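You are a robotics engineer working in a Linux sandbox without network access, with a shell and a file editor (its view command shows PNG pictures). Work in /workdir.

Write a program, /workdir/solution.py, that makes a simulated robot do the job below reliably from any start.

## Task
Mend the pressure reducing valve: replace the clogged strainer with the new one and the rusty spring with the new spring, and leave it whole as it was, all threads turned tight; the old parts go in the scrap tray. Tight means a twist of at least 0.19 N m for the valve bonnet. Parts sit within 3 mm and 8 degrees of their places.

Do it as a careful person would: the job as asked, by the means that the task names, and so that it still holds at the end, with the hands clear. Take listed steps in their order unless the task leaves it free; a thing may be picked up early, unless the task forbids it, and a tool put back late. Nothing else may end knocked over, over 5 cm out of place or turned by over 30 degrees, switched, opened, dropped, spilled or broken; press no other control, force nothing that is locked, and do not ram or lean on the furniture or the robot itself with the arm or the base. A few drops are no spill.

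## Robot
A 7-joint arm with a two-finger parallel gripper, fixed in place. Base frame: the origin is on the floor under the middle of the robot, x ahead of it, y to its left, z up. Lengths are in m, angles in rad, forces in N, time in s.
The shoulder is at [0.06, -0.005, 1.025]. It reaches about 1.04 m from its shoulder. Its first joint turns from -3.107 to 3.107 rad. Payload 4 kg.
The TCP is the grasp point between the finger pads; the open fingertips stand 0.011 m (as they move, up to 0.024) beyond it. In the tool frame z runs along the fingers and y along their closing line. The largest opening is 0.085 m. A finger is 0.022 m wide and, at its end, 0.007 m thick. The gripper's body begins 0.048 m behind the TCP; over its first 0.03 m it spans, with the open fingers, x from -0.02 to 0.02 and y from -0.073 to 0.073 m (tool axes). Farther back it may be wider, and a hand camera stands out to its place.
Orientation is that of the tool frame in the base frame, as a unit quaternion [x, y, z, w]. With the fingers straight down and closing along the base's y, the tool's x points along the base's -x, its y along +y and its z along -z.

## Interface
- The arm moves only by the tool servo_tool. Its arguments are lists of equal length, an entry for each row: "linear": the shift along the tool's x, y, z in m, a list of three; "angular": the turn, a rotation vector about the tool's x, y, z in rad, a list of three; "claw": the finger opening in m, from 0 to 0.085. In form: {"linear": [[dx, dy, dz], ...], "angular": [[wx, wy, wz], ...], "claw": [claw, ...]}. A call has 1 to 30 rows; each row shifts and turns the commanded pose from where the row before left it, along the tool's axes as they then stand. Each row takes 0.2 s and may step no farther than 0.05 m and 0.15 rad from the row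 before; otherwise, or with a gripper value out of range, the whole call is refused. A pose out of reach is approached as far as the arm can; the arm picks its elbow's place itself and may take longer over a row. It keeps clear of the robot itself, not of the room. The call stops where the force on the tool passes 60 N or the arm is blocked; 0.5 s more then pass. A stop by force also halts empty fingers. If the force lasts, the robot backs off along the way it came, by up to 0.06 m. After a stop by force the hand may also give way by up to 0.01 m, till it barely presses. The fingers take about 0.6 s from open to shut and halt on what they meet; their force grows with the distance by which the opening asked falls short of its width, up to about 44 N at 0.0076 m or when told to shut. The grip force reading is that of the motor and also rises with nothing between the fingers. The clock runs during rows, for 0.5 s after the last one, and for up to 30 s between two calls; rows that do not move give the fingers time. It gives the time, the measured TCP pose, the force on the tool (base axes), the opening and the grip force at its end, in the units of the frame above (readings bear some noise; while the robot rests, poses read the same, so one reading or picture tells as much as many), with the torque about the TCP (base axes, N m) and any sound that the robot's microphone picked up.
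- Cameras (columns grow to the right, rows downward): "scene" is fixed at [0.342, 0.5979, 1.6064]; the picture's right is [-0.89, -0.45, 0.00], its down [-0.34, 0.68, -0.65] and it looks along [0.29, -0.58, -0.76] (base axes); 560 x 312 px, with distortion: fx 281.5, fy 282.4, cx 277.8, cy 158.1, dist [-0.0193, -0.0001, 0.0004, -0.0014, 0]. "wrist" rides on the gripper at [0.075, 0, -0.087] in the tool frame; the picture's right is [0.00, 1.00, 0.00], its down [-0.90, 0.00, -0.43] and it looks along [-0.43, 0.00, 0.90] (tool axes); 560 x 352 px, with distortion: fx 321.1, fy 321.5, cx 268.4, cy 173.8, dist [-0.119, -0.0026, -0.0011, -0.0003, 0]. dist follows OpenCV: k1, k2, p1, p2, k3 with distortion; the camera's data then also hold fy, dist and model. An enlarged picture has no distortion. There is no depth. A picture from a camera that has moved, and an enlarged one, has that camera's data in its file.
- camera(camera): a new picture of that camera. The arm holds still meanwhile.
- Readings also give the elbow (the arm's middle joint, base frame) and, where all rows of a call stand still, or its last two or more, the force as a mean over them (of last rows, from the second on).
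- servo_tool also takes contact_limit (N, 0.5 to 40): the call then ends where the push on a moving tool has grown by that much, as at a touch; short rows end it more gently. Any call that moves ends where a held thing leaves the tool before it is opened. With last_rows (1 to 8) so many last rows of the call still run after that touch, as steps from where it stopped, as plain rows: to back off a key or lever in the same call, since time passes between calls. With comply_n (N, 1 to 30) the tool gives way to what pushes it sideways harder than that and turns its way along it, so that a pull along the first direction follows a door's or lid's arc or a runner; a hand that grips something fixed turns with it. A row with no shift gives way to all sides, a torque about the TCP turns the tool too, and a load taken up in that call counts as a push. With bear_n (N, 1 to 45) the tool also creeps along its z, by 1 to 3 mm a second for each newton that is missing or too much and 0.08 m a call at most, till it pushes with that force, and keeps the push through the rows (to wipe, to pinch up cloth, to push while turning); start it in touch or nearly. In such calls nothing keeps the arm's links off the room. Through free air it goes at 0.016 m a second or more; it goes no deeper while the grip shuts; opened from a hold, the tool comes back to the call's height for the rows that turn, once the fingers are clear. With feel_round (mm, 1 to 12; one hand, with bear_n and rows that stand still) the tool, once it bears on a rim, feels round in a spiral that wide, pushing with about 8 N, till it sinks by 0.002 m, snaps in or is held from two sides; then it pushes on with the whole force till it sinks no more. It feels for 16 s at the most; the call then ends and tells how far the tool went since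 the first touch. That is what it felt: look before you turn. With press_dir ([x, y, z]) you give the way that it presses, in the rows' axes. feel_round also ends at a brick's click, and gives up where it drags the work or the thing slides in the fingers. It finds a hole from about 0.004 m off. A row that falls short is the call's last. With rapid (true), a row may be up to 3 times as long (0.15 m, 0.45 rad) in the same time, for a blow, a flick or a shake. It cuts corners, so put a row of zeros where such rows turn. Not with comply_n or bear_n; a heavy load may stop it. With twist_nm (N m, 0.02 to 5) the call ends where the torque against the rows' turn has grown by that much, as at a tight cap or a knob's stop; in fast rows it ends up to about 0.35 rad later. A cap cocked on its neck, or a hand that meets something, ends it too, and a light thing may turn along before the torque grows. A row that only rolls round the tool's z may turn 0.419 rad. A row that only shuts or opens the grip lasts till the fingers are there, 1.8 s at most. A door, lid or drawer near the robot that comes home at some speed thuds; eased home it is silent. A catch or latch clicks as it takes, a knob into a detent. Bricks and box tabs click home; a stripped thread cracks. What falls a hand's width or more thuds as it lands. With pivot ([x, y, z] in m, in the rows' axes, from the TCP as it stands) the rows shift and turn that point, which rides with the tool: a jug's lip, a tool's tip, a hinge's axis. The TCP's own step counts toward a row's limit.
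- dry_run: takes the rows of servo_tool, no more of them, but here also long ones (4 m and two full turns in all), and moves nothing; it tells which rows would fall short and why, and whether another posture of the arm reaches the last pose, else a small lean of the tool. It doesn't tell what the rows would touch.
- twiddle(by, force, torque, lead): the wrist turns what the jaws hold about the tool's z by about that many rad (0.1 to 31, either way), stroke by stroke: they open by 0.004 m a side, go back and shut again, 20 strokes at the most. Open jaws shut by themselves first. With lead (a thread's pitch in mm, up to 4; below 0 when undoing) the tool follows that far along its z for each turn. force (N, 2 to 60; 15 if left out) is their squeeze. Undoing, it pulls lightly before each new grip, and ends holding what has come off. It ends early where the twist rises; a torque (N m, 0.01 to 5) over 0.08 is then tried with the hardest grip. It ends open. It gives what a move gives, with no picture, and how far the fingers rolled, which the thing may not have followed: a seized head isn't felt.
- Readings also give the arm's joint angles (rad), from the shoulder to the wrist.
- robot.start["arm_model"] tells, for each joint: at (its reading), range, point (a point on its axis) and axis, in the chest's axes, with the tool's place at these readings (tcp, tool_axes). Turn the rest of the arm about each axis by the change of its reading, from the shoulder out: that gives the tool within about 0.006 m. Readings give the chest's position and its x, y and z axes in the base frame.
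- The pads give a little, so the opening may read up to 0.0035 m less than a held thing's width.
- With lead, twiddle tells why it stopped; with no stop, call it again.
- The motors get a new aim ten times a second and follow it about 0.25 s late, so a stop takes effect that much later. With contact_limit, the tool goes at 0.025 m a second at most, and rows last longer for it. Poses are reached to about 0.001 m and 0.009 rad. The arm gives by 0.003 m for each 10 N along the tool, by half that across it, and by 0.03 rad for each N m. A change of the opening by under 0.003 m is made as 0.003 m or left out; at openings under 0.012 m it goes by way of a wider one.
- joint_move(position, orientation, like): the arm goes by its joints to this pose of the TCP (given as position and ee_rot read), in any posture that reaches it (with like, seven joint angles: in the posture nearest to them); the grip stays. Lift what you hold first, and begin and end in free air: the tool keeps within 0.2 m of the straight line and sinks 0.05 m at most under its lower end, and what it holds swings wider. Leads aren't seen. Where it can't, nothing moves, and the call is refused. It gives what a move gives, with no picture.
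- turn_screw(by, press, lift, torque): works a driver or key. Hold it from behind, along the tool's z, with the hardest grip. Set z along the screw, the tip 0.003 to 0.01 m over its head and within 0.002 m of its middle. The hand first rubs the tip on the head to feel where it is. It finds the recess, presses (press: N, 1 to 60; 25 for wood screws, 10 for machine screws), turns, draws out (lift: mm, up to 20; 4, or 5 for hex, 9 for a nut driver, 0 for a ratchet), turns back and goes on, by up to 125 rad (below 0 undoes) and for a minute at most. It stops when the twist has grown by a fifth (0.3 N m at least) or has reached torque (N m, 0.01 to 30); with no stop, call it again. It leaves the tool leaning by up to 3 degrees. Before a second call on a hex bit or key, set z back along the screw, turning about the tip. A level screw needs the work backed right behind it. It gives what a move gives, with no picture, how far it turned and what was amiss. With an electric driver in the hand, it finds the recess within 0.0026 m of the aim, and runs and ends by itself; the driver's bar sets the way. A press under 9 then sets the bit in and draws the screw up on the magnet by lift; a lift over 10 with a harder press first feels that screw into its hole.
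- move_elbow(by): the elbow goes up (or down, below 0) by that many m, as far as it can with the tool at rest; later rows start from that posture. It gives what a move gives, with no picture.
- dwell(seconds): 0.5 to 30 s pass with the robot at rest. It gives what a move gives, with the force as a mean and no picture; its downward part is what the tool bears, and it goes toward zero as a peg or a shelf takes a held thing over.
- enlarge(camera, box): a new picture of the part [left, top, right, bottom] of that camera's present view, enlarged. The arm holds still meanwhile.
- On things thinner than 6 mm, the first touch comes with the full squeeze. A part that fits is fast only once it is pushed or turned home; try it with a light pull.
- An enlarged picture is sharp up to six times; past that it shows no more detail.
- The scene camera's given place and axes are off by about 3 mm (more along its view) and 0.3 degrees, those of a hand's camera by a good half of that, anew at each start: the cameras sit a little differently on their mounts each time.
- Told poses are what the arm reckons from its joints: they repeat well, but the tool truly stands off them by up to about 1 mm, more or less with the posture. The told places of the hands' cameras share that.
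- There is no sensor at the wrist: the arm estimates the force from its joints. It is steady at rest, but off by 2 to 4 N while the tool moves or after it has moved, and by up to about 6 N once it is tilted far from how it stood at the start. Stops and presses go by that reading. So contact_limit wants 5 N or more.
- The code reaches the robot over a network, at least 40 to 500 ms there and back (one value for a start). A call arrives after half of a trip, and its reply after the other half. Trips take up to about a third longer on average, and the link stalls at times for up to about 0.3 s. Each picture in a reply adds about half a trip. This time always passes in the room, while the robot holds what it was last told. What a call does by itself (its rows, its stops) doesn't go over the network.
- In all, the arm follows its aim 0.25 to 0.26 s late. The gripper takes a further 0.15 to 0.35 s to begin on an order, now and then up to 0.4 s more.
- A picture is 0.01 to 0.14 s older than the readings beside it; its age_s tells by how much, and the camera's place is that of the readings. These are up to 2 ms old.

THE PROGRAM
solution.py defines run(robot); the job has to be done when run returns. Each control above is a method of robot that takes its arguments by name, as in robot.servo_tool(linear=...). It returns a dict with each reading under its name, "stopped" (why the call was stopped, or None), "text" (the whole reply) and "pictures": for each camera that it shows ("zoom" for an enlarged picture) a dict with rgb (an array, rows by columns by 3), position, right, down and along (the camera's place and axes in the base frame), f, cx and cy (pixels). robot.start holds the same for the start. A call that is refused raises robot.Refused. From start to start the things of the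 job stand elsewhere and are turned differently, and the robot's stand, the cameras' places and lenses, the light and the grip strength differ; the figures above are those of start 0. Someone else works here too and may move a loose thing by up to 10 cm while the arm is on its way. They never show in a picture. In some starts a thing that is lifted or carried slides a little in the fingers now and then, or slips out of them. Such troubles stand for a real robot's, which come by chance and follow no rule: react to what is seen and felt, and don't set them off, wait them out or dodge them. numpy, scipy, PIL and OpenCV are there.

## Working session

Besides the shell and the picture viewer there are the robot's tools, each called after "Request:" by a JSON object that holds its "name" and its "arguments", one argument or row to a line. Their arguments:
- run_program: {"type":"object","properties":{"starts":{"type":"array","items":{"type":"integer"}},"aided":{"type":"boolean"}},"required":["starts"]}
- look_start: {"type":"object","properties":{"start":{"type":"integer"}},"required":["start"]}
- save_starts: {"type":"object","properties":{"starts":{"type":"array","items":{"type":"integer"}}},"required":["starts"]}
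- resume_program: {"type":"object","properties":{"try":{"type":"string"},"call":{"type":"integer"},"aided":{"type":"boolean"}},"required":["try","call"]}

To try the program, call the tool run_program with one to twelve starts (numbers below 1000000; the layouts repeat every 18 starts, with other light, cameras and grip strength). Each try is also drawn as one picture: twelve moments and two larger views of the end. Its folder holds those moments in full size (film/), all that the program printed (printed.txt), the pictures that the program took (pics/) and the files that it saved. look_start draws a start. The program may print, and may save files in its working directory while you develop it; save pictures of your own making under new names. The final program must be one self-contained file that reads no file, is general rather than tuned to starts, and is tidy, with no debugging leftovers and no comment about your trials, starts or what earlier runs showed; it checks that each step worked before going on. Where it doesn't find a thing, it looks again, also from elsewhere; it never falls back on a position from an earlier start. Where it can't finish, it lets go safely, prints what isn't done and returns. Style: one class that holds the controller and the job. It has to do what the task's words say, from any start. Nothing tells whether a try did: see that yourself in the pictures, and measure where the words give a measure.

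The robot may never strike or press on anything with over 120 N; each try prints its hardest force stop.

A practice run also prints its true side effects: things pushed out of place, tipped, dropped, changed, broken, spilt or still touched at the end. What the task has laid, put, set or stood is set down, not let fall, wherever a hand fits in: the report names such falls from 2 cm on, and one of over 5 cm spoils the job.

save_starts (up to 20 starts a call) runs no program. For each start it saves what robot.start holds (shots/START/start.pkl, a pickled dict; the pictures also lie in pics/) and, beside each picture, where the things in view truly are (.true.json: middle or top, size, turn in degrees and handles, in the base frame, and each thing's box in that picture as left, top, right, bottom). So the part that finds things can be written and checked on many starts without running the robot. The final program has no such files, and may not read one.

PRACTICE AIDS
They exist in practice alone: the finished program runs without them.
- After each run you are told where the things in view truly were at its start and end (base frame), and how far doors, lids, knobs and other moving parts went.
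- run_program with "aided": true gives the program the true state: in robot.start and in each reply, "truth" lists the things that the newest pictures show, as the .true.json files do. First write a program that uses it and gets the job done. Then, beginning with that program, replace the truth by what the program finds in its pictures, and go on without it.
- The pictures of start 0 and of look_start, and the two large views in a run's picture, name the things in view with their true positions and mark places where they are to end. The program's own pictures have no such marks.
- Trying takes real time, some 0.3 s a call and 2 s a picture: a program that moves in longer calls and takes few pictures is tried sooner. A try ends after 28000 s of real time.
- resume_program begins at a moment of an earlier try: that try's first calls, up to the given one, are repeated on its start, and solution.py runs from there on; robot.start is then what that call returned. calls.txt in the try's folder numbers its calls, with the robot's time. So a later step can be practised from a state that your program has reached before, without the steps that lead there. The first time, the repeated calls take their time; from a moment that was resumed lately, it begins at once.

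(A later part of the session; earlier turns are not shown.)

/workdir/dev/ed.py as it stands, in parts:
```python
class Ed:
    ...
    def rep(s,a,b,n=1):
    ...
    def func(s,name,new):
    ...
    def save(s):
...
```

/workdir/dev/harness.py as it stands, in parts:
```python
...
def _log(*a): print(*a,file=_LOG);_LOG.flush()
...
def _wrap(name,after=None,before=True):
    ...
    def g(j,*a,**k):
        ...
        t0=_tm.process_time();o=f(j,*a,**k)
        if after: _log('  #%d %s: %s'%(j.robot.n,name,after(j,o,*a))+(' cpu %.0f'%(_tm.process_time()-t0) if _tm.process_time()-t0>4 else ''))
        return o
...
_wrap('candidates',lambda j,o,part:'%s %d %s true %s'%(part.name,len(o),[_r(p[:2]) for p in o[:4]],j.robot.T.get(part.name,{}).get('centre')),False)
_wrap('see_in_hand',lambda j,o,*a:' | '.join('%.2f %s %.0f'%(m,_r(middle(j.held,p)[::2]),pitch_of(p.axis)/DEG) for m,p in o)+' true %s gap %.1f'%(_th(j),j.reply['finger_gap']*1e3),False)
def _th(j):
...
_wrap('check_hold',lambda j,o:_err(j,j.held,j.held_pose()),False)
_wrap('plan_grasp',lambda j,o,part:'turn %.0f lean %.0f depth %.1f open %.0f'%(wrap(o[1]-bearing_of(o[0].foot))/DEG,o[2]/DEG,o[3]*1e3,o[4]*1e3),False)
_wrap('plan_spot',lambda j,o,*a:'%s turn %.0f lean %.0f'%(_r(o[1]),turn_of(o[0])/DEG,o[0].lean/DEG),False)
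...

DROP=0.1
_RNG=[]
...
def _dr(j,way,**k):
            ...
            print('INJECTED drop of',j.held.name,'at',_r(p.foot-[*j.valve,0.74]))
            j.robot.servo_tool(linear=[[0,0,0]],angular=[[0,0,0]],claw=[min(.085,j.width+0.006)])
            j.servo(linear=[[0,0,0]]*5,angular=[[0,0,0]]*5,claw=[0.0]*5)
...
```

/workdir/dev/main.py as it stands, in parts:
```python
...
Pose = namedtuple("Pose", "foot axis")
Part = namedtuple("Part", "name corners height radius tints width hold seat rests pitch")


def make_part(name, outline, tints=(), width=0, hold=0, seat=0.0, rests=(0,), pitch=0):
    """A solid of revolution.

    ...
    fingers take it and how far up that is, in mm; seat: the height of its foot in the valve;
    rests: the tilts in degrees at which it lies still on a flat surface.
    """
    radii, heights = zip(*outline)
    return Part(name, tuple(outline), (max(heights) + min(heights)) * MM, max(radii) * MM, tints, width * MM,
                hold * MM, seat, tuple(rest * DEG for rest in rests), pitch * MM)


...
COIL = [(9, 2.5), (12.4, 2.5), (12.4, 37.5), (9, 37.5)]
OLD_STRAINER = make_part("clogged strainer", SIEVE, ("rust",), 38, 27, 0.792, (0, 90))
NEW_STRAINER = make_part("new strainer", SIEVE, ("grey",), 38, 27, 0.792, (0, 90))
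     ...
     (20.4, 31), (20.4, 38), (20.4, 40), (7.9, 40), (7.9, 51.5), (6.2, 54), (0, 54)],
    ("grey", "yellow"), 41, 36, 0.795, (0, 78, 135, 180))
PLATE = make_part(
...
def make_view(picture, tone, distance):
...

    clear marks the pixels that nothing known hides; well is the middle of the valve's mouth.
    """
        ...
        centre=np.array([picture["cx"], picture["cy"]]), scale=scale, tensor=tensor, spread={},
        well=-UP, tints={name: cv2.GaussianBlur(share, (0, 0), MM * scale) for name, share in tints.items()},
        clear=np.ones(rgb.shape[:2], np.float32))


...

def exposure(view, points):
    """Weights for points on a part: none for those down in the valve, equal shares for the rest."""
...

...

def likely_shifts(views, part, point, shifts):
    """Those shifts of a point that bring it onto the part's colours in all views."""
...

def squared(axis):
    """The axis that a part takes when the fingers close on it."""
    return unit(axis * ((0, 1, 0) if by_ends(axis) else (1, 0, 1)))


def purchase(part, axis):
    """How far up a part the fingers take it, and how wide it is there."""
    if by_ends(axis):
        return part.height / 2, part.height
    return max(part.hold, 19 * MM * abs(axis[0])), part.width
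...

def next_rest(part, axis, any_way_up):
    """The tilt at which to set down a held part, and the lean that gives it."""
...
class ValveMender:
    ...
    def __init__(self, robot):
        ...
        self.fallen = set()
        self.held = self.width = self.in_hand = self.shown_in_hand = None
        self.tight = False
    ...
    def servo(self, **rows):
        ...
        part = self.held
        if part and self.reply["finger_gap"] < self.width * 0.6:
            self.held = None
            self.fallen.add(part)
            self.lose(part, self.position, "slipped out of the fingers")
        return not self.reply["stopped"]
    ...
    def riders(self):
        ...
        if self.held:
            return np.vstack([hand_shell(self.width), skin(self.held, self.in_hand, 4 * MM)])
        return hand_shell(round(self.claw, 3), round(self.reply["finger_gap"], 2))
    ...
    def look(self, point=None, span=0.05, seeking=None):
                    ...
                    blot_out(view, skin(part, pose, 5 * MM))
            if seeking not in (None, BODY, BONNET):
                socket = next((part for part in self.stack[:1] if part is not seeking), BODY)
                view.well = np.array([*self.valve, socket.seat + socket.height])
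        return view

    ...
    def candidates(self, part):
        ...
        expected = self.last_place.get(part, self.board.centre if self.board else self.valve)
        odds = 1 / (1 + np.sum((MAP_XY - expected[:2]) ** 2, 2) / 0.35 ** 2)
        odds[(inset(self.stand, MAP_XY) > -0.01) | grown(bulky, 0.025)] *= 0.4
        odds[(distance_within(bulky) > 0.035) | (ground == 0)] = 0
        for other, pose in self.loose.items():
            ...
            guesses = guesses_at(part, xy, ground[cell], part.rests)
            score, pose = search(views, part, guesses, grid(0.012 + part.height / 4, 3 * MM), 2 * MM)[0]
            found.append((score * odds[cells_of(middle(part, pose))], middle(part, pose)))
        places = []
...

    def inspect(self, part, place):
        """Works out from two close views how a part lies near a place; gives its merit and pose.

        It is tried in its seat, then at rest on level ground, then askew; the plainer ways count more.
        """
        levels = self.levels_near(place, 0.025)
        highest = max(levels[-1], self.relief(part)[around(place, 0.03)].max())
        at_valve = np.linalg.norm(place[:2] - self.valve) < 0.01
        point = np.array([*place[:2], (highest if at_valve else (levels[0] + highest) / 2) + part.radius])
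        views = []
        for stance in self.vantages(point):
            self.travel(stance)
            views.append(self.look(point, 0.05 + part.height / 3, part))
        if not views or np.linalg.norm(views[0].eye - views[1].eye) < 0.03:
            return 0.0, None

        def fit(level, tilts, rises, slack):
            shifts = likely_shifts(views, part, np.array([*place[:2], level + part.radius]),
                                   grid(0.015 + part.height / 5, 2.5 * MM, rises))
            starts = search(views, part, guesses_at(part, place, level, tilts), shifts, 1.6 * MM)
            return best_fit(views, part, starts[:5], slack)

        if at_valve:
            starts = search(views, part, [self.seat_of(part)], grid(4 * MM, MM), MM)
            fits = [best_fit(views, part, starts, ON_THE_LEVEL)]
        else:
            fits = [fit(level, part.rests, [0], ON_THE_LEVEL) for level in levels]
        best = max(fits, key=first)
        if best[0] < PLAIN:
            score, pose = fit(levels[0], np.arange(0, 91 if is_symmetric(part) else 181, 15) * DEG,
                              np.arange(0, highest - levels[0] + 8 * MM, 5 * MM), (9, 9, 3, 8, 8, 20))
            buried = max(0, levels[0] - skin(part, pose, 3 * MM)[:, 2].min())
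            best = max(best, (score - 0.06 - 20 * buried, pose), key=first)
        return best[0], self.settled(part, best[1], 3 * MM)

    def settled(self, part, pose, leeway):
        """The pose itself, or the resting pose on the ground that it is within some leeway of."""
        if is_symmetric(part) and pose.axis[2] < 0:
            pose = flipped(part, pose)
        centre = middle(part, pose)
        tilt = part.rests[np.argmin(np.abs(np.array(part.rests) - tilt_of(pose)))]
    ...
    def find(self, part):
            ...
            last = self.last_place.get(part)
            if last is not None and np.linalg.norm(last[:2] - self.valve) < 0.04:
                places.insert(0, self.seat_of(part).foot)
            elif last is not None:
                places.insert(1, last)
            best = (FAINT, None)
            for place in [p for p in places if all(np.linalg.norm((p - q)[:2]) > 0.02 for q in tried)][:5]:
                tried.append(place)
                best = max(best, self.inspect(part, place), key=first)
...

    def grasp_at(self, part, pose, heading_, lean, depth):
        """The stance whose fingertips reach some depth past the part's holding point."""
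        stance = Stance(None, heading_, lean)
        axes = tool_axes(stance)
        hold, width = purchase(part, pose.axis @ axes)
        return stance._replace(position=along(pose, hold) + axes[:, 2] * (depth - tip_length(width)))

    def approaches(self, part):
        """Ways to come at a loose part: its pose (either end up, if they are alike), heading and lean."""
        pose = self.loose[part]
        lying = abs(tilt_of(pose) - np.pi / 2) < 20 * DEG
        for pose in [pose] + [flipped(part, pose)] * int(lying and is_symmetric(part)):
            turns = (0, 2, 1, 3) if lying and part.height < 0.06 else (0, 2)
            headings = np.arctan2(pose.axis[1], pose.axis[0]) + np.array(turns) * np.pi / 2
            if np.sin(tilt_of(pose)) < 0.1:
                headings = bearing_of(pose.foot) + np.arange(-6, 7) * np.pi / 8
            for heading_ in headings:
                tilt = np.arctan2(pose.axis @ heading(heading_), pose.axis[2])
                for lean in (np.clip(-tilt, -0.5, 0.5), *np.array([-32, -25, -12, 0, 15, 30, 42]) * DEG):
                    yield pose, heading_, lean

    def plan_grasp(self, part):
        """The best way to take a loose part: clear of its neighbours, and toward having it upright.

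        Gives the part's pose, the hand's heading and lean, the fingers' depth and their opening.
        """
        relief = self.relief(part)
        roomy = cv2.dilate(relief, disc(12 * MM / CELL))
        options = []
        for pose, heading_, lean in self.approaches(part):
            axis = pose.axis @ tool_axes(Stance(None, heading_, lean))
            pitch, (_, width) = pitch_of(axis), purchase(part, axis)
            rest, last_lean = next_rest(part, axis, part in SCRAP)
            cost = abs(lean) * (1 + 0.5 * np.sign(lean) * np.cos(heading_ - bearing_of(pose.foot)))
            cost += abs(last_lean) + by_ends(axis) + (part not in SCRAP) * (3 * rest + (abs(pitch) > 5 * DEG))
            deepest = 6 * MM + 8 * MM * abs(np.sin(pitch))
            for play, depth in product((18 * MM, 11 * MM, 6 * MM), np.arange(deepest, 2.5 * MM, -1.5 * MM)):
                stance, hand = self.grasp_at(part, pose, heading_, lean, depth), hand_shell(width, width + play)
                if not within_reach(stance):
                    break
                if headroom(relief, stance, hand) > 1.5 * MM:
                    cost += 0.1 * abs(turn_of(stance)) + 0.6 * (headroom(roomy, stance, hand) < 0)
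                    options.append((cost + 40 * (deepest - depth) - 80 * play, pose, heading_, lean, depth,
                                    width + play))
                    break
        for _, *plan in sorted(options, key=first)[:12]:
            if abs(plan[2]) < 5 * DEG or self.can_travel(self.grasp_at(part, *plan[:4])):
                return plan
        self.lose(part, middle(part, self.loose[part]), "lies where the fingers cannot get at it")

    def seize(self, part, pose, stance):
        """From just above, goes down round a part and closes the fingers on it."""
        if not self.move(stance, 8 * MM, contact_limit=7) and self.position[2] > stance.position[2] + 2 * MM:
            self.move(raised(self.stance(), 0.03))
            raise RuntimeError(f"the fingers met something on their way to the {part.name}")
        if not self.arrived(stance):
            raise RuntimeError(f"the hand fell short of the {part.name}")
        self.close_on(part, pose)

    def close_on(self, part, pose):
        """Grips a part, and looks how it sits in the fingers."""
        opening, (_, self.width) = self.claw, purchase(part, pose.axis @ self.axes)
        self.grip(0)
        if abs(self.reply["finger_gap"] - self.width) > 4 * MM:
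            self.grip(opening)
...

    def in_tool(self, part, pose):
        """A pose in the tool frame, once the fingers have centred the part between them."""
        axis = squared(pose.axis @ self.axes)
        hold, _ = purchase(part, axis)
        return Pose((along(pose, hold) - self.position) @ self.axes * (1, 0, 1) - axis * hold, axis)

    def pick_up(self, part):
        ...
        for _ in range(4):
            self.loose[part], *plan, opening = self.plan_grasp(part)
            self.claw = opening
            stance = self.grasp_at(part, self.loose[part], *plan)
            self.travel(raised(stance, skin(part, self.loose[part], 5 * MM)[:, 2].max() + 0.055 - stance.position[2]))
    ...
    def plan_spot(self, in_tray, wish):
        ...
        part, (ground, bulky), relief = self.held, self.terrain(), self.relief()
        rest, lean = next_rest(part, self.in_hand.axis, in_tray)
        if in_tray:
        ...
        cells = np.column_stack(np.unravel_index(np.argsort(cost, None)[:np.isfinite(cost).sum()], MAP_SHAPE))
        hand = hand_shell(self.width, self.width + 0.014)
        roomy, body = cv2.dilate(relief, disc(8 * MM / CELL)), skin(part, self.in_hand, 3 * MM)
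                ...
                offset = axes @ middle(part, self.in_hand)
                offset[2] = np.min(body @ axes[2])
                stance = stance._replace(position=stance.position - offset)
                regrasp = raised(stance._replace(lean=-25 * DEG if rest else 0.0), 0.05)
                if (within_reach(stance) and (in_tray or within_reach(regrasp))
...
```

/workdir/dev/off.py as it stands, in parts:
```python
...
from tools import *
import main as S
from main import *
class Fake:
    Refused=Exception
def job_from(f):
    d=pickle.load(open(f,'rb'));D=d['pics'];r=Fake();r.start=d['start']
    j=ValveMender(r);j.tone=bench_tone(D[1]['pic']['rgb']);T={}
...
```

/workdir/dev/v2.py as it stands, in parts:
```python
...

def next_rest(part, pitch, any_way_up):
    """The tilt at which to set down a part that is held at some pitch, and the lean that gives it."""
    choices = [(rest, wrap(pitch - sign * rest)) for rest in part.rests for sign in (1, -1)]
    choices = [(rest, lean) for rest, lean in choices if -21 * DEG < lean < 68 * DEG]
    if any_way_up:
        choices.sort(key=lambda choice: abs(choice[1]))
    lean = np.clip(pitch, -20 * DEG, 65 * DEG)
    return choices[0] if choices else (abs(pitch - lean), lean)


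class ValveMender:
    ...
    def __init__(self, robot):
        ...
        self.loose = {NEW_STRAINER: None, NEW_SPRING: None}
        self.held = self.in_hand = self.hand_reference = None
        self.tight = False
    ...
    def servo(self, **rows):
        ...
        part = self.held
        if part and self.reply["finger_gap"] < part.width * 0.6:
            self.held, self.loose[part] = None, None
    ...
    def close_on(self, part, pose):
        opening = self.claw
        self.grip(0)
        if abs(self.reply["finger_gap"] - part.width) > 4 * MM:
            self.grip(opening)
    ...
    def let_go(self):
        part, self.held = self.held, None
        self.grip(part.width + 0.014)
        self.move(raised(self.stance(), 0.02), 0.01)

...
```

```bash
cd /workdir/dev; python - <<'EOF'
from ed import Ed
e=Ed()
# --- well per part
e.rep('"name corners height radius tints width hold seat rests pitch")','"name corners height radius tints width hold seat rests pitch socket")')
e.rep("rests=(0,), pitch=0):","rests=(0,), pitch=0, socket=0.0):")
e.rep('''    rests: the tilts in degrees at which it lies still on a flat surface.
''','''    rests: the tilts in degrees at which it lies still on a flat surface; pitch: of a spring's coils;
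    socket: the height below which the valve hides it.
''')
e.rep("for rest in rests), pitch * MM)","for rest in rests), pitch * MM, socket)")
e.rep("38, 27, 0.792, (0, 90))","38, 27, 0.792, (0, 90), socket=0.810)",2)
e.rep("(0, 78, 135, 180))","(0, 78, 135, 180), socket=0.826)")
e.func('exposure','''def exposure(view, part, points):
    """Weights for points on a part: none for those down in the valve, equal shares for the rest."""
    x, y, z = np.moveaxis(points - (*view.valve, part.socket), -1, 0)
    outside = (z > 0) | (x * x + y * y > 0.028 ** 2)
    return outside / np.maximum(outside.sum(-1, keepdims=True), 0.3 * outside.shape[-1])
''')
e.rep("exposure(view, points)","exposure(view, part, points)",3)
e.rep("well is the middle of the valve's mouth.","valve is where the valve's axis stands.")
e.rep("        well=-UP, tints=","        valve=(np.inf, np.inf), tints=")
e.rep('''            if seeking not in (None, BODY, BONNET):
                socket = next((part for part in self.stack[:1] if part is not seeking), BODY)
                view.well = np.array([*self.valve, socket.seat + socket.height])
''','''            if seeking:
                view.valve = self.valve
''')
# --- drop by_ends
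for n in ('by_ends','squared','purchase'): e.func(n,'')
e.func('pitch_of','''def squared(axis):
    """The axis that a part takes when the fingers close on it; both are in the tool frame."""
    return unit(axis * (1, 0, 1))


def pitch_of(axis):
    """The lean at which the hand holds upright a part that has some axis in the tool frame."""
    return np.arctan2(axis[0], -axis[2])
''')
e.func('next_rest','''def next_rest(part, pitch, any_way_up):
    """The tilt at which to set down a part that is held at some pitch, and the lean that gives it."""
    choices = [(rest, wrap(pitch - sign * rest)) for rest in part.rests for sign in (1, -1)]
    choices = [(rest, lean) for rest, lean in choices if -21 * DEG < lean < 68 * DEG]
    if any_way_up:
        choices.sort(key=lambda choice: abs(choice[1]))
    lean = np.clip(pitch, -20 * DEG, 65 * DEG)
    return choices[0] if choices else (abs(pitch - lean), lean)
''')
e.rep("next_rest(part, self.in_hand.axis, in_tray)","next_rest(part, pitch_of(self.in_hand.axis), in_tray)")
e.rep("hand_shell(self.width), skin","hand_shell(self.held.width), skin")
e.rep("< self.width * 0.6","< part.width * 0.6")
e.rep("self.held = self.width = self.in_hand","self.held = self.in_hand")
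e.rep("hand_shell(self.width, self.width + 0.014)","hand_shell(part.width, part.width + 0.014)")
e.rep('''        self.held = None
        self.grip(self.width + 0.014)
''','''        part, self.held = self.held, None
        self.grip(part.width + 0.014)
''')
e.rep("opening, (_, self.width) = self.claw, purchase(part, pose.axis @ self.axes)","opening = self.claw")
e.rep('''self.reply["finger_gap"] - self.width''','''self.reply["finger_gap"] - part.width''')
e.func('in_tool','''    def in_tool(self, part, pose):
        """A pose in the tool frame, once the fingers have centred the part between them."""
        axis = squared(pose.axis @ self.axes)
        return Pose((along(pose, part.hold) - self.position) @ self.axes * (1, 0, 1) - axis * part.hold, axis)
''')
e.func('grasp_at','''    def grasp_at(self, part, pose, heading_, lean, depth):
        """The stance whose fingertips reach some depth past the part's holding point."""
        stance = Stance(None, heading_, lean)
        axes = tool_axes(stance)
        hold = max(part.hold, min(19 * MM, 0.6 * part.height) * abs(pose.axis @ axes[:, 0]))
        return stance._replace(position=along(pose, hold) + axes[:, 2] * (depth - tip_length(part.width)))
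''')
e.func('approaches','''    def approaches(self, part):
        """Ways to come at a loose part: its pose (either end up, if they are alike), heading and lean."""
        pose = self.loose[part]
        for pose in [pose] + [flipped(part, pose)] * int(is_symmetric(part) and tilt_of(pose) > 70 * DEG):
            headings = np.arctan2(pose.axis[1], pose.axis[0]) + np.array([0, np.pi])
            if np.sin(tilt_of(pose)) < 0.1:
                headings = bearing_of(pose.foot) + np.arange(-6, 7) * np.pi / 8
            for heading_ in headings:
                tilt = np.arctan2(pose.axis @ heading(heading_), pose.axis[2])
                for lean in (np.clip(-tilt, -0.5, 0.5), *np.array([-32, -25, -12, 0, 15, 30]) * DEG):
                    yield pose, heading_, lean
''')
e.func('plan_grasp','''    def plan_grasp(self, part):
        """The best way to take a loose part, clear of its neighbours and toward having it upright: the
        part's pose, the hand's heading and lean, the fingers' depth and their opening; or None."""
        relief = self.relief(part)
        roomy = cv2.dilate(relief, disc(12 * MM / CELL))
        options = []
        for pose, heading_, lean in self.approaches(part):
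            pitch = pitch_of(pose.axis @ tool_axes(Stance(None, heading_, lean)))
            rest, last_lean = next_rest(part, pitch, part in SCRAP)
            cost = abs(lean) * (1 + 0.5 * np.sign(lean) * np.cos(heading_ - bearing_of(pose.foot)))
            cost += abs(last_lean) + (part not in SCRAP) * (3 * rest + (abs(pitch) > 5 * DEG))
            spare = along(resting(part, pose.foot, 0.0, rest, 0.0), part.hold)[2] - 11 * MM * abs(np.sin(last_lean))
            deepest = np.clip((spare - 2 * MM) / np.cos(last_lean), 4.5 * MM, 6 * MM + 8 * MM * abs(np.sin(pitch)))
            for play, depth in product((18 * MM, 11 * MM, 6 * MM), np.arange(deepest, 2.5 * MM, -1.5 * MM)):
                stance = self.grasp_at(part, pose, heading_, lean, depth)
                hand = hand_shell(part.width, part.width + play)
                if not within_reach(stance):
                    break
                if headroom(relief, stance, hand) > 1.5 * MM:
                    cost += 0.1 * abs(turn_of(stance)) + 0.6 * (headroom(roomy, stance, hand) < 0)
                    cost += 40 * (deepest - depth) - 80 * play
                    options.append((cost, pose, heading_, lean, depth, part.width + play))
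                    break
        for _, *plan in sorted(options, key=first)[:12]:
            if abs(plan[2]) < 5 * DEG or self.can_travel(self.grasp_at(part, *plan[:4])):
                return plan
        return None

    def way_out(self, part):
        """The level shift that brings a loose part into the most open place close by."""
        relief, pose = self.relief(part), self.loose[part]
        body = skin(part, pose, 3 * MM)
        rise = np.where(relief > 0, np.clip(relief - body[:, 2].min(), 0, 0.03), 0.05)
        crowding = cv2.GaussianBlur(rise, (0, 0), (part.radius + 0.012) / CELL)

        def cost(shift):
            overlaps = [np.mean(relief[cells_of(body + shift * t)] > body[:, 2] + 2 * MM) for t in np.linspace(0, 1, 7)]
            return crowding[cells_of(middle(part, pose) + shift)] + 0.3 * (max(overlaps) - overlaps[0])

        return min((heading(k * np.pi / 8) * length for k in range(16) for length in (0.025, 0.045)), key=cost)

    def plan_pinch(self, part, shift):
        """A stance and a width for pinching whatever can be reached of a part, with room to shift it."""
        relief, centre = self.relief(part), middle(part, self.loose[part])
        body = skin(part, self.loose[part], 1.5 * MM) - centre
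        options = []
        for k, lean, aside in product(range(16), np.array([0, 22, 42]) * DEG, np.array([0, -7, 7, -14, 14]) * MM):
            stance = Stance(centre, k * np.pi / 8, lean)
            x, y, z = (body @ tool_axes(stance) - (aside, 0, 0)).T
            for depth in np.array([20, 16, 12, 9, 6]) * MM:
                tip = z[np.abs(x) < 11 * MM].min(initial=0.1) + depth
                touched, held = (y[(np.abs(x) < 11 * MM - rim) & (z < tip - rim)] for rim in (0, 2.5 * MM))
                if len(held) < 20 or not 8 * MM < np.ptp(touched) < min(np.ptp(held) + 0.8 * MM, OPEN - 0.01):
                    continue
                width = round(np.ptp(touched) / 2, 3) * 2
                place = (aside, (touched.min() + touched.max()) / 2, tip - tip_length(width))
                pinch = stance._replace(position=centre + tool_axes(stance) @ place)
                way = [pinch._replace(position=pinch.position + shift * t) for t in (0, 0.3, 0.6, 1)]
                room = min(headroom(relief, stop, hand_shell(width, width + 8 * MM)) for stop in way)
                if within_reach(way[0]) and within_reach(way[-1]):
                    options.append((10 * min(room, MM) + min(depth, 0.012) - abs(aside) / 2 - 0.01 * lean, pinch, width))
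        if not options:
            raise RuntimeError(f"the {part.name} lies where the fingers cannot get at it")
        return max(options, key=first)[1:]

    def draw_out(self, part):
        """Draws a part out of a tight place; it then has to be found anew."""
        shift = self.way_out(part)
        stance, width = self.plan_pinch(part, shift)
        self.claw = width + 8 * MM
        self.travel(raised(stance, 0.04))
        self.move(stance, 6 * MM, contact_limit=7)
        self.grip(0)
        if self.reply["finger_gap"] < width + 3 * MM:
            self.move(stance._replace(position=self.position + shift + UP * 2 * MM), 4 * MM, contact_limit=8)
        self.grip(width + 8 * MM)
        self.move(raised(self.stance(), 0.05), 0.01, contact_limit=10)
        self.lose(part, middle(part, self.loose[part]) + shift, "lay in a tight place")
''')
e.rep('''            self.loose[part], *plan, opening = self.plan_grasp(part)
            self.claw = opening
''','''            self.loose[part], *plan, self.claw = self.plan_grasp(part) or self.draw_out(part)
''')
# --- set down with the hand limiting the height
e.rep('''                offset[2] = np.min(body @ axes[2])
''','''                offset[2] = min(np.min(body @ axes[2]), np.min(hand @ axes[2]) - MM)
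''')
e.rep('''                regrasp = raised''','''                if np.min(body @ axes[2]) - offset[2] > 0.01:
                    break
                regrasp = raised''')
# --- credibility in inspect
e.func('inspect','''    def inspect(self, part, place):
        """Works out from two close views how a part lies near a place; gives its merit and pose.

        It is tried in its seat or at rest on level ground, and only then askew.
        """
        levels = self.levels_near(place, 0.025)
        highest = max(levels[-1], self.relief(part)[around(place, 0.03)].max())
        at_valve = np.linalg.norm(place[:2] - self.valve) < 0.01
        point = np.array([*place[:2], (highest if at_valve else (levels[0] + highest) / 2) + part.radius])
        views = []
        for stance in self.vantages(point):
            self.travel(stance)
            views.append(self.look(point, 0.05 + part.height / 3, part))
        if not views or np.linalg.norm(views[0].eye - views[1].eye) < 0.03:
            return 0.0, None

        def seated(which):
            starts = search(views, which, [self.seat_of(which)], grid(3 * MM, MM), MM)
            return best_fit(views, which, starts, ON_THE_LEVEL)

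        def loose(level, tilts, rises, slack):
            shifts = likely_shifts(views, part, np.array([*place[:2], level + part.radius]),
                                   grid(0.015 + part.height / 5, max(2.5 * MM, part.radius / 8), rises))
            starts = search(views, part, guesses_at(part, place, level, tilts), shifts, 1.6 * MM)
            return best_fit(views, part, starts[:5], slack)

        def weigh(fit, doubt):
            """A fit counts less if it sinks into something, and not at all if what it would hide shows."""
            score, pose = fit
            on_valve = np.linalg.norm(middle(part, pose)[:2] - self.valve) < 0.025
            if on_valve and part in (BONNET, CARTRIDGE) and seated(self.topmost())[0] > score:
                return 0.0, pose
            floor = min(part.seat, BODY.seat + BODY.height) if on_valve else levels[0]
            return score - doubt - 20 * max(0, floor - skin(part, pose, 3 * MM)[:, 2].min()), pose

        fits = [seated(part)] if at_valve else [loose(level, part.rests, [0], ON_THE_LEVEL) for level in levels]
        best = max((weigh(fit, 0.0) for fit in fits), key=first)
        if best[0] < PLAIN:
            askew = loose(levels[0], np.arange(0, 91 if is_symmetric(part) else 181, 15) * DEG,
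                          np.arange(0, highest - levels[0] + 8 * MM, 5 * MM), (9, 9, 3, 8, 8, 20))
            best = max(best, weigh(askew, 0.06), key=first)
        return best[0], self.settled(part, best[1], 3 * MM)
''')
e.rep("odds[(distance_within(bulky) > 0.035) | (ground == 0)] = 0","odds[(distance_within(bulky) > 0.035) | (ground == 0) | around(self.valve, 0.03)] = 0")
e.rep('''            score, pose = search(views, part, guesses, grid(0.012 + part.height / 4, 3 * MM), 2 * MM)[0]
''','''            step = max(3 * MM, part.height / 18)
            shifts = likely_shifts(views, part, np.array([*xy, ground[cell] + part.radius]),
                                   grid(0.012 + part.height / 4, step), 100)
            score, pose = search(views, part, guesses, shifts, step * 2 / 3)[0]
''')
e.func('likely_shifts','''def likely_shifts(views, part, point, shifts, count):
    """Those shifts of a point that best bring it onto the part's colours in all views."""
    shares = []
    for view in views:
        tinted = cv2.blur(sum(view.tints[tint] for tint in part.tints), (round(2 * part.radius * view.scale),) * 2)
        shares.append(lookup(tinted, project(view, point + shifts)))
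    return shifts[np.argsort(-np.min(shares, 0))[:count]]
''')
e.rep("part.radius / 8), rises))","part.radius / 8), rises), 1200)")
e.rep('''            if last is not None and np.linalg.norm(last[:2] - self.valve) < 0.04:
                places.insert(0, self.seat_of(part).foot)
            elif last is not None:
                places.insert(1, last)
''','''            if last is not None:
                near_valve = np.linalg.norm(last[:2] - self.valve) < 0.04
                places.insert(0 if near_valve else 3, self.seat_of(part).foot)
                places.insert(2 if near_valve else 1, last)
''')
e.save()
EOF
sed -i 's/j.width+0.006/j.held.width+0.006/' harness.py; cat t6.py
```

```text
from off import *
import sys
for f in (FILES+['../runs/025_start13','../runs/025_start2'])[int(sys.argv[1])::2]:
    j,T,pics=(job_from if f.endswith('pkl') else job_from_views)(f);out=f[17:19]
    for part in (NEW_STRAINER,NEW_SPRING):
        t0=time.time();c=np.array(T[part.name]['centre']);P=j.candidates(part)
        d=[np.linalg.norm(p[:2]-c[:2]) for p in P];k=int(np.argmin(d));t=T[part.name]
        out+=' | %s rank %d/%d d %.0f tilt %d t%.0f'%(part.name,k,len(P),d[k]*1e3,t['tilt'],time.time()-t0)
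        j.loose[part]=resting(part,c,t['foot_top_z'][0],t['tilt']*DEG,0)
    print(out,flush=True)
```

```bash
cd /workdir/dev; python - <<'EOF'
from ed import Ed
e=Ed()
e.func('plan_spot','''    def free_spots(self, in_tray, wish, size):
        """The map's cells with room for something of a size, the best first."""
        ground, bulky = self.terrain()
        if in_tray:
            free = (inset(self.tray, MAP_XY) > 0) & grown(self.maps["red"] > 0.5, 0.012)
        else:
            free = (self.maps["bench"] > 0.4) & (ground < BENCH + MM)
            free |= (self.maps["yellow"] > 0.4) & (ground > BOARD - MM)
        free &= (ground > 0) & (self.relief() < ground + MM) & (cv2.erode(ground, disc(1)) == ground)
        room, edge = distance_within(free), distance_within((ground > 0) & (self.cloth() | ~bulky))
        cost = np.linalg.norm(MAP_XY - self.position[:2], axis=2) + 0.25 * (ground > BOARD - MM)
        cost += 5 * np.maximum(0, (0.035 if in_tray else 0.06) - room) + 4 * np.maximum(0, 0.11 - edge)
        if wish is not None:
            cost += 20 * np.minimum(np.linalg.norm(MAP_XY - wish, axis=2), 0.03)
        cost[room < size] = cost[1::2] = cost[:, 1::2] = np.inf
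        return list(zip(*np.unravel_index(np.argsort(cost, None)[:np.isfinite(cost).sum()], MAP_SHAPE)))

    def plan_spot(self, in_tray, wish):
        """A stance that sets the held part on a free spot, and that spot; near a wished one, if any."""
        part, ground = self.held, self.terrain()[0]
        rest, best_lean = next_rest(part, pitch_of(self.in_hand.axis), in_tray)
        cells = self.free_spots(in_tray, wish, np.hypot(part.radius, np.sin(rest) * part.height / 2) + 6 * MM)
        hand, body = hand_shell(part.width, part.width + 0.014), skin(part, self.in_hand, 3 * MM)
        roomy = cv2.dilate(self.relief(), disc(8 * MM / CELL))
        leans = best_lean + np.array([0, 15, 30]) * DEG if in_tray else best_lean * np.array([1, 0.8, 0])
        for lean, turns in product(leans, ([0], [-1.5, 1.5])):
            up = tool_axes(Stance(None, 0.0, lean))[2]
            height = max(-np.min(body @ up), MM - np.min(hand @ up))
            if height + np.min(body @ up) > 0.01 or lean > 35 * DEG and turns != [0]:
                continue
            for cell, turn in product(cells, turns):
                stance = Stance(None, bearing_of(MAP_XY[cell]) + turn, lean)
                offset = tool_axes(stance) @ middle(part, self.in_hand)
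                stance = stance._replace(position=np.array([*MAP_XY[cell] - offset[:2], ground[cell] + height]))
                regrasp = raised(stance._replace(lean=-25 * DEG if rest else 0.0), 0.05)
                if (within_reach(stance) and (in_tray or within_reach(regrasp))
                        and headroom(roomy, stance, hand) > 0.5 * MM):
                    return stance, MAP_XY[cell]
        raise RuntimeError(f"there is no free spot for the {part.name}")
''')
e.save()
EOF
(python t6.py 0 > /tmp/o0 2>&1 &) ; python t6.py 1 > /tmp/o1 2>&1; sleep 8; cat /tmp/o0 /tmp/o1 | cut -c1-140; ls ../runs/029_start9/*.gz ../runs/029_start1/*.gz
```

```text
0/ | new strainer rank 0/20 d 3 tilt 0 t3 | new spring rank 0/11 d 2 tilt 0 t2
2/ | new strainer rank 0/19 d 1 tilt 0 t3 | new spring rank 0/12 d 2 tilt 0 t2
4/ | new strainer rank 0/19 d 3 tilt 90 t3 | new spring rank 0/12 d 1 tilt 0 t2
6/ | new strainer rank 0/18 d 3 tilt 0 t3 | new spring rank 0/12 d 1 tilt 0 t2
8/ | new strainer rank 0/20 d 2 tilt 0 t3 | new spring rank 0/10 d 1 tilt 0 t1
12 | new strainer rank 0/20 d 3 tilt 0 t3 | new spring rank 0/9 d 1 tilt 0 t1
15 | new strainer rank 0/20 d 1 tilt 0 t3 | new spring rank 0/10 d 1 tilt 90 t1
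9/ | new strainer rank 0/23 d 4 tilt 0 t3 | new spring rank 0/11 d 5 tilt 0 t1
2 | new strainer rank 0/22 d 2 tilt 0 t3 | new spring rank 0/12 d 6 tilt 0 t2
1/ | new strainer rank 0/18 d 3 tilt 0 t3 | new spring rank 0/13 d 4 tilt 90 t2
3/ | new strainer rank 0/20 d 3 tilt 0 t3 | new spring rank 0/11 d 3 tilt 90 t2
5/ | new strainer rank 0/20 d 4 tilt 0 t3 | new spring rank 0/11 d 3 tilt 0 t2
7/ | new strainer rank 0/20 d 1 tilt 0 t3 | new spring rank 0/13 d 3 tilt 0 t2
10 | new strainer rank 0/23 d 2 tilt 0 t3 | new spring rank 0/10 d 2 tilt 0 t2
13 | new strainer rank 0/20 d 0 tilt 0 t3 | new spring rank 0/13 d 1 tilt 0 t2
17 | new strainer rank 0/19 d 1 tilt 0 t3 | new spring rank 0/10 d 3 tilt 0 t2
13 | new strainer rank 0/20 d 1 tilt 0 t3 | new spring rank 0/17 d 4 tilt 0 t2
../runs/029_start1/state_169.pkl.gz
../runs/029_start1/state_196.pkl.gz
../runs/029_start1/state_215.pkl.gz
../runs/029_start1/state_66.pkl.gz
../runs/029_start9/state_132.pkl.gz
../runs/029_start9/state_165.pkl.gz
../runs/029_start9/state_66.pkl.gz
../runs/029_start9/state_99.pkl.gz
```

```bash
cd /workdir/dev; cat > t8.py <<'EOF'
from off import *
run='../runs/029_start9';j=job_state(run+'/state_99.pkl.gz');V=load_views(run)
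E=[e for e in V if 66<e['n']<=77];j.overview=[view_of(e) for e in E];j.loose[BONNET]=None;j.stack=j.stack[:4]
t0=time.time();P=j.candidates(BONNET);print(time.time()-t0,np.round(np.array(P)*1e3).astype(int)[:,:2].tolist())
a=map_img(j)[:440];k=np.argmin([e['eye'][1] for e in E])
sheet([cv2.resize(E[k]['pic']['rgb'],(700,440)),a[:,100:]],2,'/tmp/a.png')
# pinch planning
j=job_state('../runs/029_start1/state_215.pkl.gz');ax=slab_axes(j.stand);o=np.array([*j.valve,0])
def test(part,pose,name):
    j.loose[part]=pose;t0=time.time();g=j.plan_grasp(part)
    if g: print(name,'grasp',np.round([g[1]/DEG,g[2]/DEG,g[3]*1e3,g[4]*1e3]))
    else:
        s=j.way_out(part)
        try: st,w=j.plan_pinch(part,s)
        except RuntimeError as x: print(name,x);return
        print(name,'shift',np.round(s*1e3),'pinch',np.round((st.position-middle(part,pose))*1e3),'h %.0f l %.0f w %.0f'%(st.heading/DEG,st.lean/DEG,w*1e3),'room %.1f'%(1e3*headroom(j.relief(part),st,hand_shell(w,w+.008))),'t%.0f'%(time.time()-t0))
    j.loose[part]=None;j.last_place.pop(part,None)
test(CARTRIDGE,j.loose[CARTRIDGE],'cart')
test(OLD_SPRING,resting(OLD_SPRING,o+(-.02,-.05,0),STAND,np.pi/2,np.pi/2),'spring under pipe front')
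test(OLD_SPRING,resting(OLD_SPRING,o+(.022,.05,0),STAND,np.pi/2,np.pi/2),'spring under pipe back')
test(OLD_SPRING,resting(OLD_SPRING,o+(.083,.0,0),BENCH,np.pi/2,np.pi/2),'spring at stand edge')
test(PLATE,resting(PLATE,o+(.04,.03,0),STAND,47*DEG,2),'plate back')
test(PLATE,resting(PLATE,o+(-.035,.04,0),STAND,47*DEG,1),'plate front')
test(OLD_STRAINER,resting(OLD_STRAINER,o+(-.04,.045,0),STAND,0,1),'strainer front')
b=j.board;B=slab_axes(b)
test(NEW_SPRING,resting(NEW_SPRING,np.array([*b.centre,0])+B@(-.085-.0125,0,0),BENCH,np.pi/2,b.angle+np.pi/2),'spring at board')
test(NEW_SPRING,resting(NEW_SPRING,np.array([*b.centre,0])+B@(.085+.0125,0,0),BENCH,np.pi/2,b.angle+np.pi/2),'spring at board 2')
EOF
python t8.py
```

```text
33.06187868118286 [[600, -174], [600, -252], [478, 70], [604, -278], [598, -136], [622, -160], [628, -272], [562, -36], [614, -28], [610, 74], [818, -72], [544, -654], [850, 204], [892, -560], [832, -114], [832, -24], [874, 56], [884, 102]]Traceback (most recent call last):
  File "/workdir/dev/t8.py", line 18, in <module>
    test(CARTRIDGE,j.loose[CARTRIDGE],'cart')
    ~~~~^^^^^^^^^^^^^^^^^^^^^^^^^^^^^^^^^^^^^
  File "/workdir/dev/t8.py", line 10, in test
    j.loose[part]=pose;t0=time.time();g=j.plan_grasp(part)
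                                        ~~~~~~~~~~~~^^^^^^
  File "/workdir/dev/main.py", line 1129, in plan_grasp
    for pose, heading_, lean in self.approaches(part):
                                ~~~~~~~~~~~~~~~^^^^^^
  File "/workdir/dev/main.py", line 1114, in approaches
    for pose in [pose] + [flipped(part, pose)] * int(is_symmetric(part) and tilt_of(pose) > 70 * DEG):
                          ~~~~~~~^^^^^^^^^^^^
  File "/workdir/dev/main.py", line 584, in flipped
    return Pose(along(pose, part.height), -pose.axis)
                ~~~~~^^^^^^^^^^^^^^^^^^^
  File "/workdir/dev/main.py", line 106, in along
    return pose.foot + pose.axis * height
           ^^^^^^^^^
AttributeError: 'NoneType' object has no attribute 'foot'
```

View /tmp/a.png

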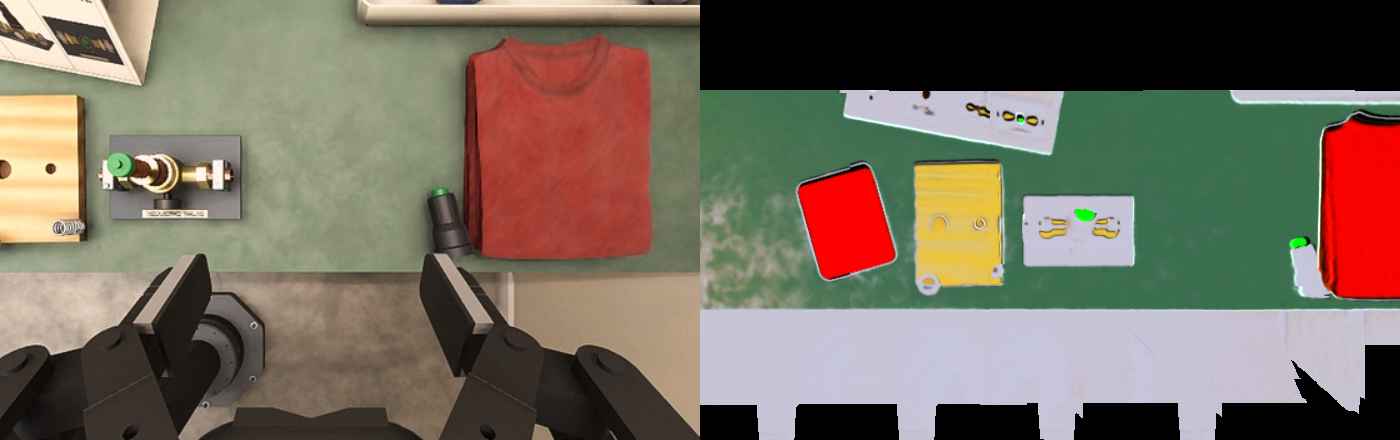

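```bash
cd /workdir/dev; python - <<'EOF'
s=open('t8.py').read()
s=s.replace("t0=time.time();P=j.candidates(BONNET)","""import main
_s=main.search
def sr(*a):
    o=_s(*a);print(round(o[0][0],2),np.round(middle(a[1],o[0][1])[:2]*1e3).astype(int),end=' ');return o
main.search=sr
t0=time.time();P=j.candidates(BONNET);main.search=_s""").replace("test(CARTRIDGE,j.loose[CARTRIDGE],'cart')","test(CARTRIDGE,Pose(np.array([.4759,-.263,.748]),UP),'cart')")
open('t8.py','w').write(s)
EOF
python t8.py
```

```text
0.47 [ 600 -252] 0.37 [ 628 -272] 0.47 [ 600 -162] 0.4 [ 622 -160] 0.46 [ 600 -252] 0.36 [ 622 -254] 0.48 [ 600 -174] 0.41 [ 832 -114] 0.27 [ 640 -150] 0.38 [ 838 -118] 0.25 [494  70] 0.42 [ 598 -136] 0.37 [ 838 -120] 0.29 [818 -72] 0.16 [562 -36] 0.25 [832 -24] 0.42 [ 604 -278] 0.29 [874  56] 0.31 [478  70] 0.44 [ 544 -654] 0.41 [ 546 -654] 0.27 [884 102] 0.37 [850 198] 0.38 [850 204] 0.16 [610  74] 0.13 [614 -28] 0.15 [612  98] 0.43 [ 604 -162] 0.2 [ 892 -560] 0.19 [ 560 -650] 33.362072706222534 [[600, -174], [600, -252], [478, 70], [604, -278], [598, -136], [622, -160], [628, -272], [562, -36], [614, -28], [610, 74], [818, -72], [544, -654], [850, 204], [892, -560], [832, -114], [832, -24], [874, 56], [884, 102]]
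cart shift [-42. -17.   0.] pinch [-7.  0. 39.] h 0 l 0 w 16 room 24.0 t2
spring under pipe front shift [-42. -17.   0.] pinch [-14.   0.  29.] h 0 l 0 w 36 room -36.0 t1
spring under pipe back shift [42. 17.  0.] pinch [14.  0. 29.] h 0 l 0 w 36 room -36.4 t1
spring at stand edge shift [17. 42.  0.] pinch [ 0. 32. 15.] h 270 l 42 w 24 room -34.1 t1
plate back shift [32. 32.  0.] pinch [ 7.  3. 23.] h 22 l 0 w 24 room -6.1 t1
plate front shift [-42.  17.   0.] pinch [-4.  6. 27.] h 112 l 0 w 24 room -35.7 t1
strainer front shift [-42.  17.   0.] pinch [-7.  3. 37.] h 337 l 22 w 38 room -21.5 t2
spring at board shift [45.  0.  0.] pinch [ 0. -7. 15.] h 90 l 0 w 36 room 4.8 t1
spring at board 2 shift [-42.  17.   0.] pinch [-0.  0. 29.] h 90 l 0 w 36 room 1.8 t1
```

```bash
cd /workdir/dev; python - <<'EOF'
from ed import Ed
e=Ed()
e.rep('''        if self.reply["finger_gap"] < width + 3 * MM:''','''        if self.arrived(stance) and self.reply["finger_gap"] < width + 3 * MM:''')
e.rep('''        odds[(inset(self.stand, MAP_XY) > -0.01) | grown(bulky, 0.025)] *= 0.4
''','''        odds[(inset(self.stand, MAP_XY) > -0.01) | grown(bulky, 0.025)] *= 0.5
        odds[distance_within(self.relief(part) > ground + 0.02) > 4 * MM] *= 0.4
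''')
e.rep("** 2, 2) / 0.35 ** 2)","** 2, 2) / 0.45 ** 2)")
e.save()
h=open('harness.py').read()
h=h[:h.index('DROP=0.1')]+'''DROP=0.2;SEED=1;MAXDROP=2
_RNG=[];_PLAN=[None]
_follow2=ValveMender.follow;_close=ValveMender.close_on
def _co(j,*a):
    _close(j,*a)
    if not _RNG: _RNG.append(np.random.default_rng(int(abs(j.robot.start['position'][0]*1e4+j.robot.start['position'][1]*1e5))+SEED))
    g=_RNG[0];_PLAN[0]=g.uniform(0.03,0.06) if len(_RNG)<=MAXDROP and g.random()<DROP else None
ValveMender.close_on=_co
def _dr(j,way,**k):
    if j.held and _PLAN[0] and not k and way:
        P=np.array([j.position]+[s.position for s in way]);d=np.cumsum(np.linalg.norm(np.diff(P,axis=0),axis=1))
        if d[-1]<_PLAN[0]: _PLAN[0]-=d[-1]
        else:
            n=int(np.searchsorted(d,_PLAN[0]));at=way[n]._replace(position=P[n+1]-unit(P[n+1]-P[n])*(d[n]-_PLAN[0]));_PLAN[0]=None
            _follow2(j,way[:n]+[at]);_RNG.append(0)
            print('INJECTED drop of',j.held.name,'at',_r(j.held_pose().foot-[*j.valve,0.74]))
            j.robot.servo_tool(linear=[[0,0,0]],angular=[[0,0,0]],claw=[j.held.width+0.006])
            j.servo(linear=[[0,0,0]]*5,angular=[[0,0,0]]*5,claw=[0.0]*5)
            return _follow2(j,way[n:])
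    return _follow2(j,way,**k)
ValveMender.follow=_dr
_wrap('plan_pinch',lambda j,o,part,s:'%s shift %s h%.0f l%.0f w%.0f'%(part.name,_r(s),o[0].heading/DEG,o[0].lean/DEG,o[1]*1e3),False)
'''
h=h.replace("lambda j,o,part:'turn %.0f lean","lambda j,o,part:o and 'turn %.0f lean")
h=h.replace("_log('  #%d %s: %s'%(j.robot.n,name,after(j,o,*a))","_log('  #%d %s: %s'%(j.robot.n,name,after(j,o,*a),)")
open('harness.py','w').write(h)
Ed().save()
EOF
```

```text
(no output)
```

Request:
{"name": "run_program", "arguments": {
  "starts": [1,9,10,11,12,14],
  "aided": true
}}

```text
start 1: the program ran to its end; ended at 1717 s after 1054 calls; force stops 0; side effects: none; picture: runs/030_start1/film.png
truly, at the start (base frame, m): new strainer middle [0.406, 0.041, 0.774], turned -30.0 degrees; new spring middle [0.447, 0.125, 0.752], turned -3.0 degrees; valve bonnet middle [0.515, -0.21, 0.853], turned -90.0 degrees; scrap top [0.517, 0.223, 0.744], turned -95.0 degrees; spares board middle [0.52, 0.018, 0.748], turned -86.0 degrees
truly, at the end (base frame, m): valve bonnet middle [0.515, -0.21, 0.853], turned 4.0 degrees; clogged strainer middle [0.508, 0.202, 0.761], turned -39.0 degrees; rusty spring middle [0.56, 0.198, 0.764], turned -44.0 degrees; scrap top [0.517, 0.223, 0.744], turned -95.0 degrees; spares board middle [0.52, 0.018, 0.748], turned -86.0 degrees; reducing valve stand middle [0.515, -0.21, 0.775], turned -90.0 degrees; reducing valve leaflet middle [0.819, 0.083, 0.873], turned -84.0 degrees
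INJECTED drop of valve cartridge at [4.3, -5.5, 103.0]
229 s: the valve cartridge slipped out of the fingers
365 s: the valve cartridge is not where it was
426 s: the valve cartridge slipped out of the fingers
489 s: the valve cartridge lay in a tight place
602 s: the new spring is not where it was
643 s: the new spring is not where it was
683 s: the new spring is not where it was
INJECTED drop of valve bonnet at [132.0, -16.3, 36.9]
845 s: the spring plate does not sit in the valve
860 s: the valve bonnet is not where it was
1117 s: the valve bonnet slipped out of the fingers
The bonnet was turned 4.20 times, up to 0.48 N m.
The valve is mended.

start 9: the program ran to its end; ended at 753 s after 330 calls; force stops 0; side effects: none; picture: runs/030_start9/film.png
truly, at the start (base frame, m): new strainer middle [0.507, 0.09, 0.774], turned -3.0 degrees; new spring middle [0.533, -0.055, 0.777], turned -152.0 degrees; valve bonnet middle [0.615, -0.21, 0.853], turned -90.0 degrees; scrap top [0.63, 0.254, 0.744], turned -74.0 degrees
truly, at the end (base frame, m): new strainer middle [0.507, 0.09, 0.774], turned -3.0 degrees; valve cartridge middle [0.615, -0.21, 0.822], turned -90.0 degrees; new spring middle [0.533, -0.055, 0.777], turned -152.0 degrees; spring plate middle [0.939, -0.241, 0.753], turned -114.0 degrees; valve bonnet middle [0.616, -0.381, 0.794], turned -169.0 degrees; clogged strainer middle [0.615, -0.21, 0.809], turned -90.0 degrees; rusty spring middle [0.615, -0.21, 0.855], turned -90.0 degrees; scrap top [0.63, 0.254, 0.744], turned -74.0 degrees; spares board middle [0.627, 0.03, 0.748], turned -89.0 degrees
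INJECTED drop of spring plate at [11.9, -2.7, 148.3]
167 s: the spring plate slipped out of the fingers
260 s: the spring plate is nowhere to be seen
353 s: the spring plate is nowhere to be seen
449 s: the spring plate is nowhere to be seen
561 s: the spring plate is nowhere to be seen
657 s: the spring plate is nowhere to be seen
750 s: the spring plate is nowhere to be seen
Not done: the new strainer is not in the valve; the new spring is not in the valve; the spring plate is not in the valve; the valve bonnet is not in the valve; the rusty spring is not in the scrap tray; the clogged strainer is not in the scrap tray; the bonnet is not tightened

start 10: the program ran to its end; ended at 542 s after 310 calls; force stops 0; side effects: none; picture: runs/030_start10/film.png
truly, at the start (base frame, m): new strainer middle [0.48, 0.047, 0.774], turned 105.0 degrees; new spring middle [0.423, -0.002, 0.777], turned 116.0 degrees; valve bonnet middle [0.515, -0.21, 0.853], turned -90.0 degrees; scrap top [0.503, 0.259, 0.744], turned -89.0 degrees; scrap tray middle [0.503, 0.259, 0.755], turned -89.0 degrees; spares board middle [0.527, 0.039, 0.748], turned -85.0 degrees
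truly, at the end (base frame, m): valve bonnet middle [0.515, -0.21, 0.853], turned -156.0 degrees; clogged strainer middle [0.529, 0.239, 0.761], turned -37.0 degrees; rusty spring middle [0.476, 0.238, 0.764], turned -36.0 degrees; scrap top [0.503, 0.259, 0.744], turned -89.0 degrees; spares board middle [0.527, 0.039, 0.748], turned -85.0 degrees; reducing valve leaflet middle [0.792, 0.031, 0.873], turned -91.0 degrees; reducing valve stand middle [0.515, -0.21, 0.775], turned -90.0 degrees
INJECTED drop of valve cartridge at [-0.2, -0.1, 85.4]
229 s: the valve cartridge slipped out of the fingers
The bonnet was turned 4.08 times, up to 0.62 N m.
The valve is mended.

start 11: the program ran to its end; ended at 554 s after 310 calls; force stops 0; side effects: none; picture: runs/030_start11/film.png
truly, at the start (base frame, m): new strainer middle [0.571, 0.144, 0.774], turned -97.0 degrees; new spring middle [0.629, 0.006, 0.777], turned 163.0 degrees; valve bonnet middle [0.665, -0.16, 0.853], turned -90.0 degrees; scrap top [0.671, 0.312, 0.744], turned -87.0 degrees
truly, at the end (base frame, m): valve bonnet middle [0.665, -0.16, 0.853], turned -157.0 degrees; clogged strainer middle [0.704, 0.29, 0.761], turned -51.0 degrees; rusty spring middle [0.651, 0.294, 0.764], turned -49.0 degrees; scrap top [0.671, 0.312, 0.744], turned -87.0 degrees; spares board middle [0.686, 0.083, 0.748], turned -91.0 degrees; reducing valve stand middle [0.665, -0.16, 0.775], turned -90.0 degrees
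INJECTED drop of new strainer at [-91.5, 282.0, 40.6]
289 s: the new strainer slipped out of the fingers
The bonnet was turned 4.01 times, up to 0.79 N m.
The valve is mended.

start 12: the program ran to its end; ended at 684 s after 424 calls; force stops 0; side effects: none; picture: runs/030_start12/film.png
truly, at the start (base frame, m): new strainer middle [0.581, 0.049, 0.774], turned 119.0 degrees; new spring middle [0.551, -0.058, 0.777], turned -95.0 degrees; valve bonnet middle [0.615, -0.26, 0.853], turned -90.0 degrees; scrap top [0.635, 0.218, 0.744], turned -87.0 degrees
truly, at the end (base frame, m): valve bonnet middle [0.615, -0.26, 0.853], turned -151.0 degrees; clogged strainer middle [0.66, 0.194, 0.761], turned -45.0 degrees; rusty spring middle [0.601, 0.193, 0.756], turned -71.0 degrees; scrap top [0.636, 0.218, 0.744], turned -87.0 degrees; spares board middle [0.634, -0.025, 0.748], turned -95.0 degrees
INJECTED drop of spring plate at [12.2, 3.3, 148.1]
172 s: the spring plate slipped out of the fingers
INJECTED drop of rusty spring at [-0.6, 12.6, 125.8]
225 s: the rusty spring slipped out of the fingers
284 s: the rusty spring slipped out of the fingers
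The bonnet was turned 4.05 times, up to 0.71 N m.
The valve is mended.

start 14: the program ran to its end; ended at 852 s after 436 calls; force stops 0; side effects: none; picture: runs/030_start14/film.png
truly, at the start (base frame, m): new strainer middle [0.583, 0.071, 0.774], turned 5.0 degrees; new spring middle [0.634, 0.013, 0.777], turned -86.0 degrees; valve bonnet middle [0.665, -0.16, 0.853], turned -90.0 degrees; scrap top [0.658, 0.312, 0.744], turned -58.0 degrees
truly, at the end (base frame, m): valve bonnet middle [0.664, -0.16, 0.853], turned -162.0 degrees; clogged strainer middle [0.673, 0.298, 0.761], turned -49.0 degrees; rusty spring middle [0.629, 0.269, 0.764], turned -47.0 degrees; scrap top [0.658, 0.312, 0.744], turned -58.0 degrees; spares board middle [0.686, 0.079, 0.748], turned -91.0 degrees; reducing valve stand middle [0.664, -0.16, 0.775], turned -89.0 degrees
INJECTED drop of valve bonnet at [-0.8, 0.0, 115.2]
158 s: the valve bonnet slipped out of the fingers
INJECTED drop of spring plate at [-4.3, -3.6, 153.0]
342 s: the spring plate slipped out of the fingers
566 s: the spring plate lay in a tight place
The bonnet was turned 4.02 times, up to 0.66 N m.
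The valve is mended.
```

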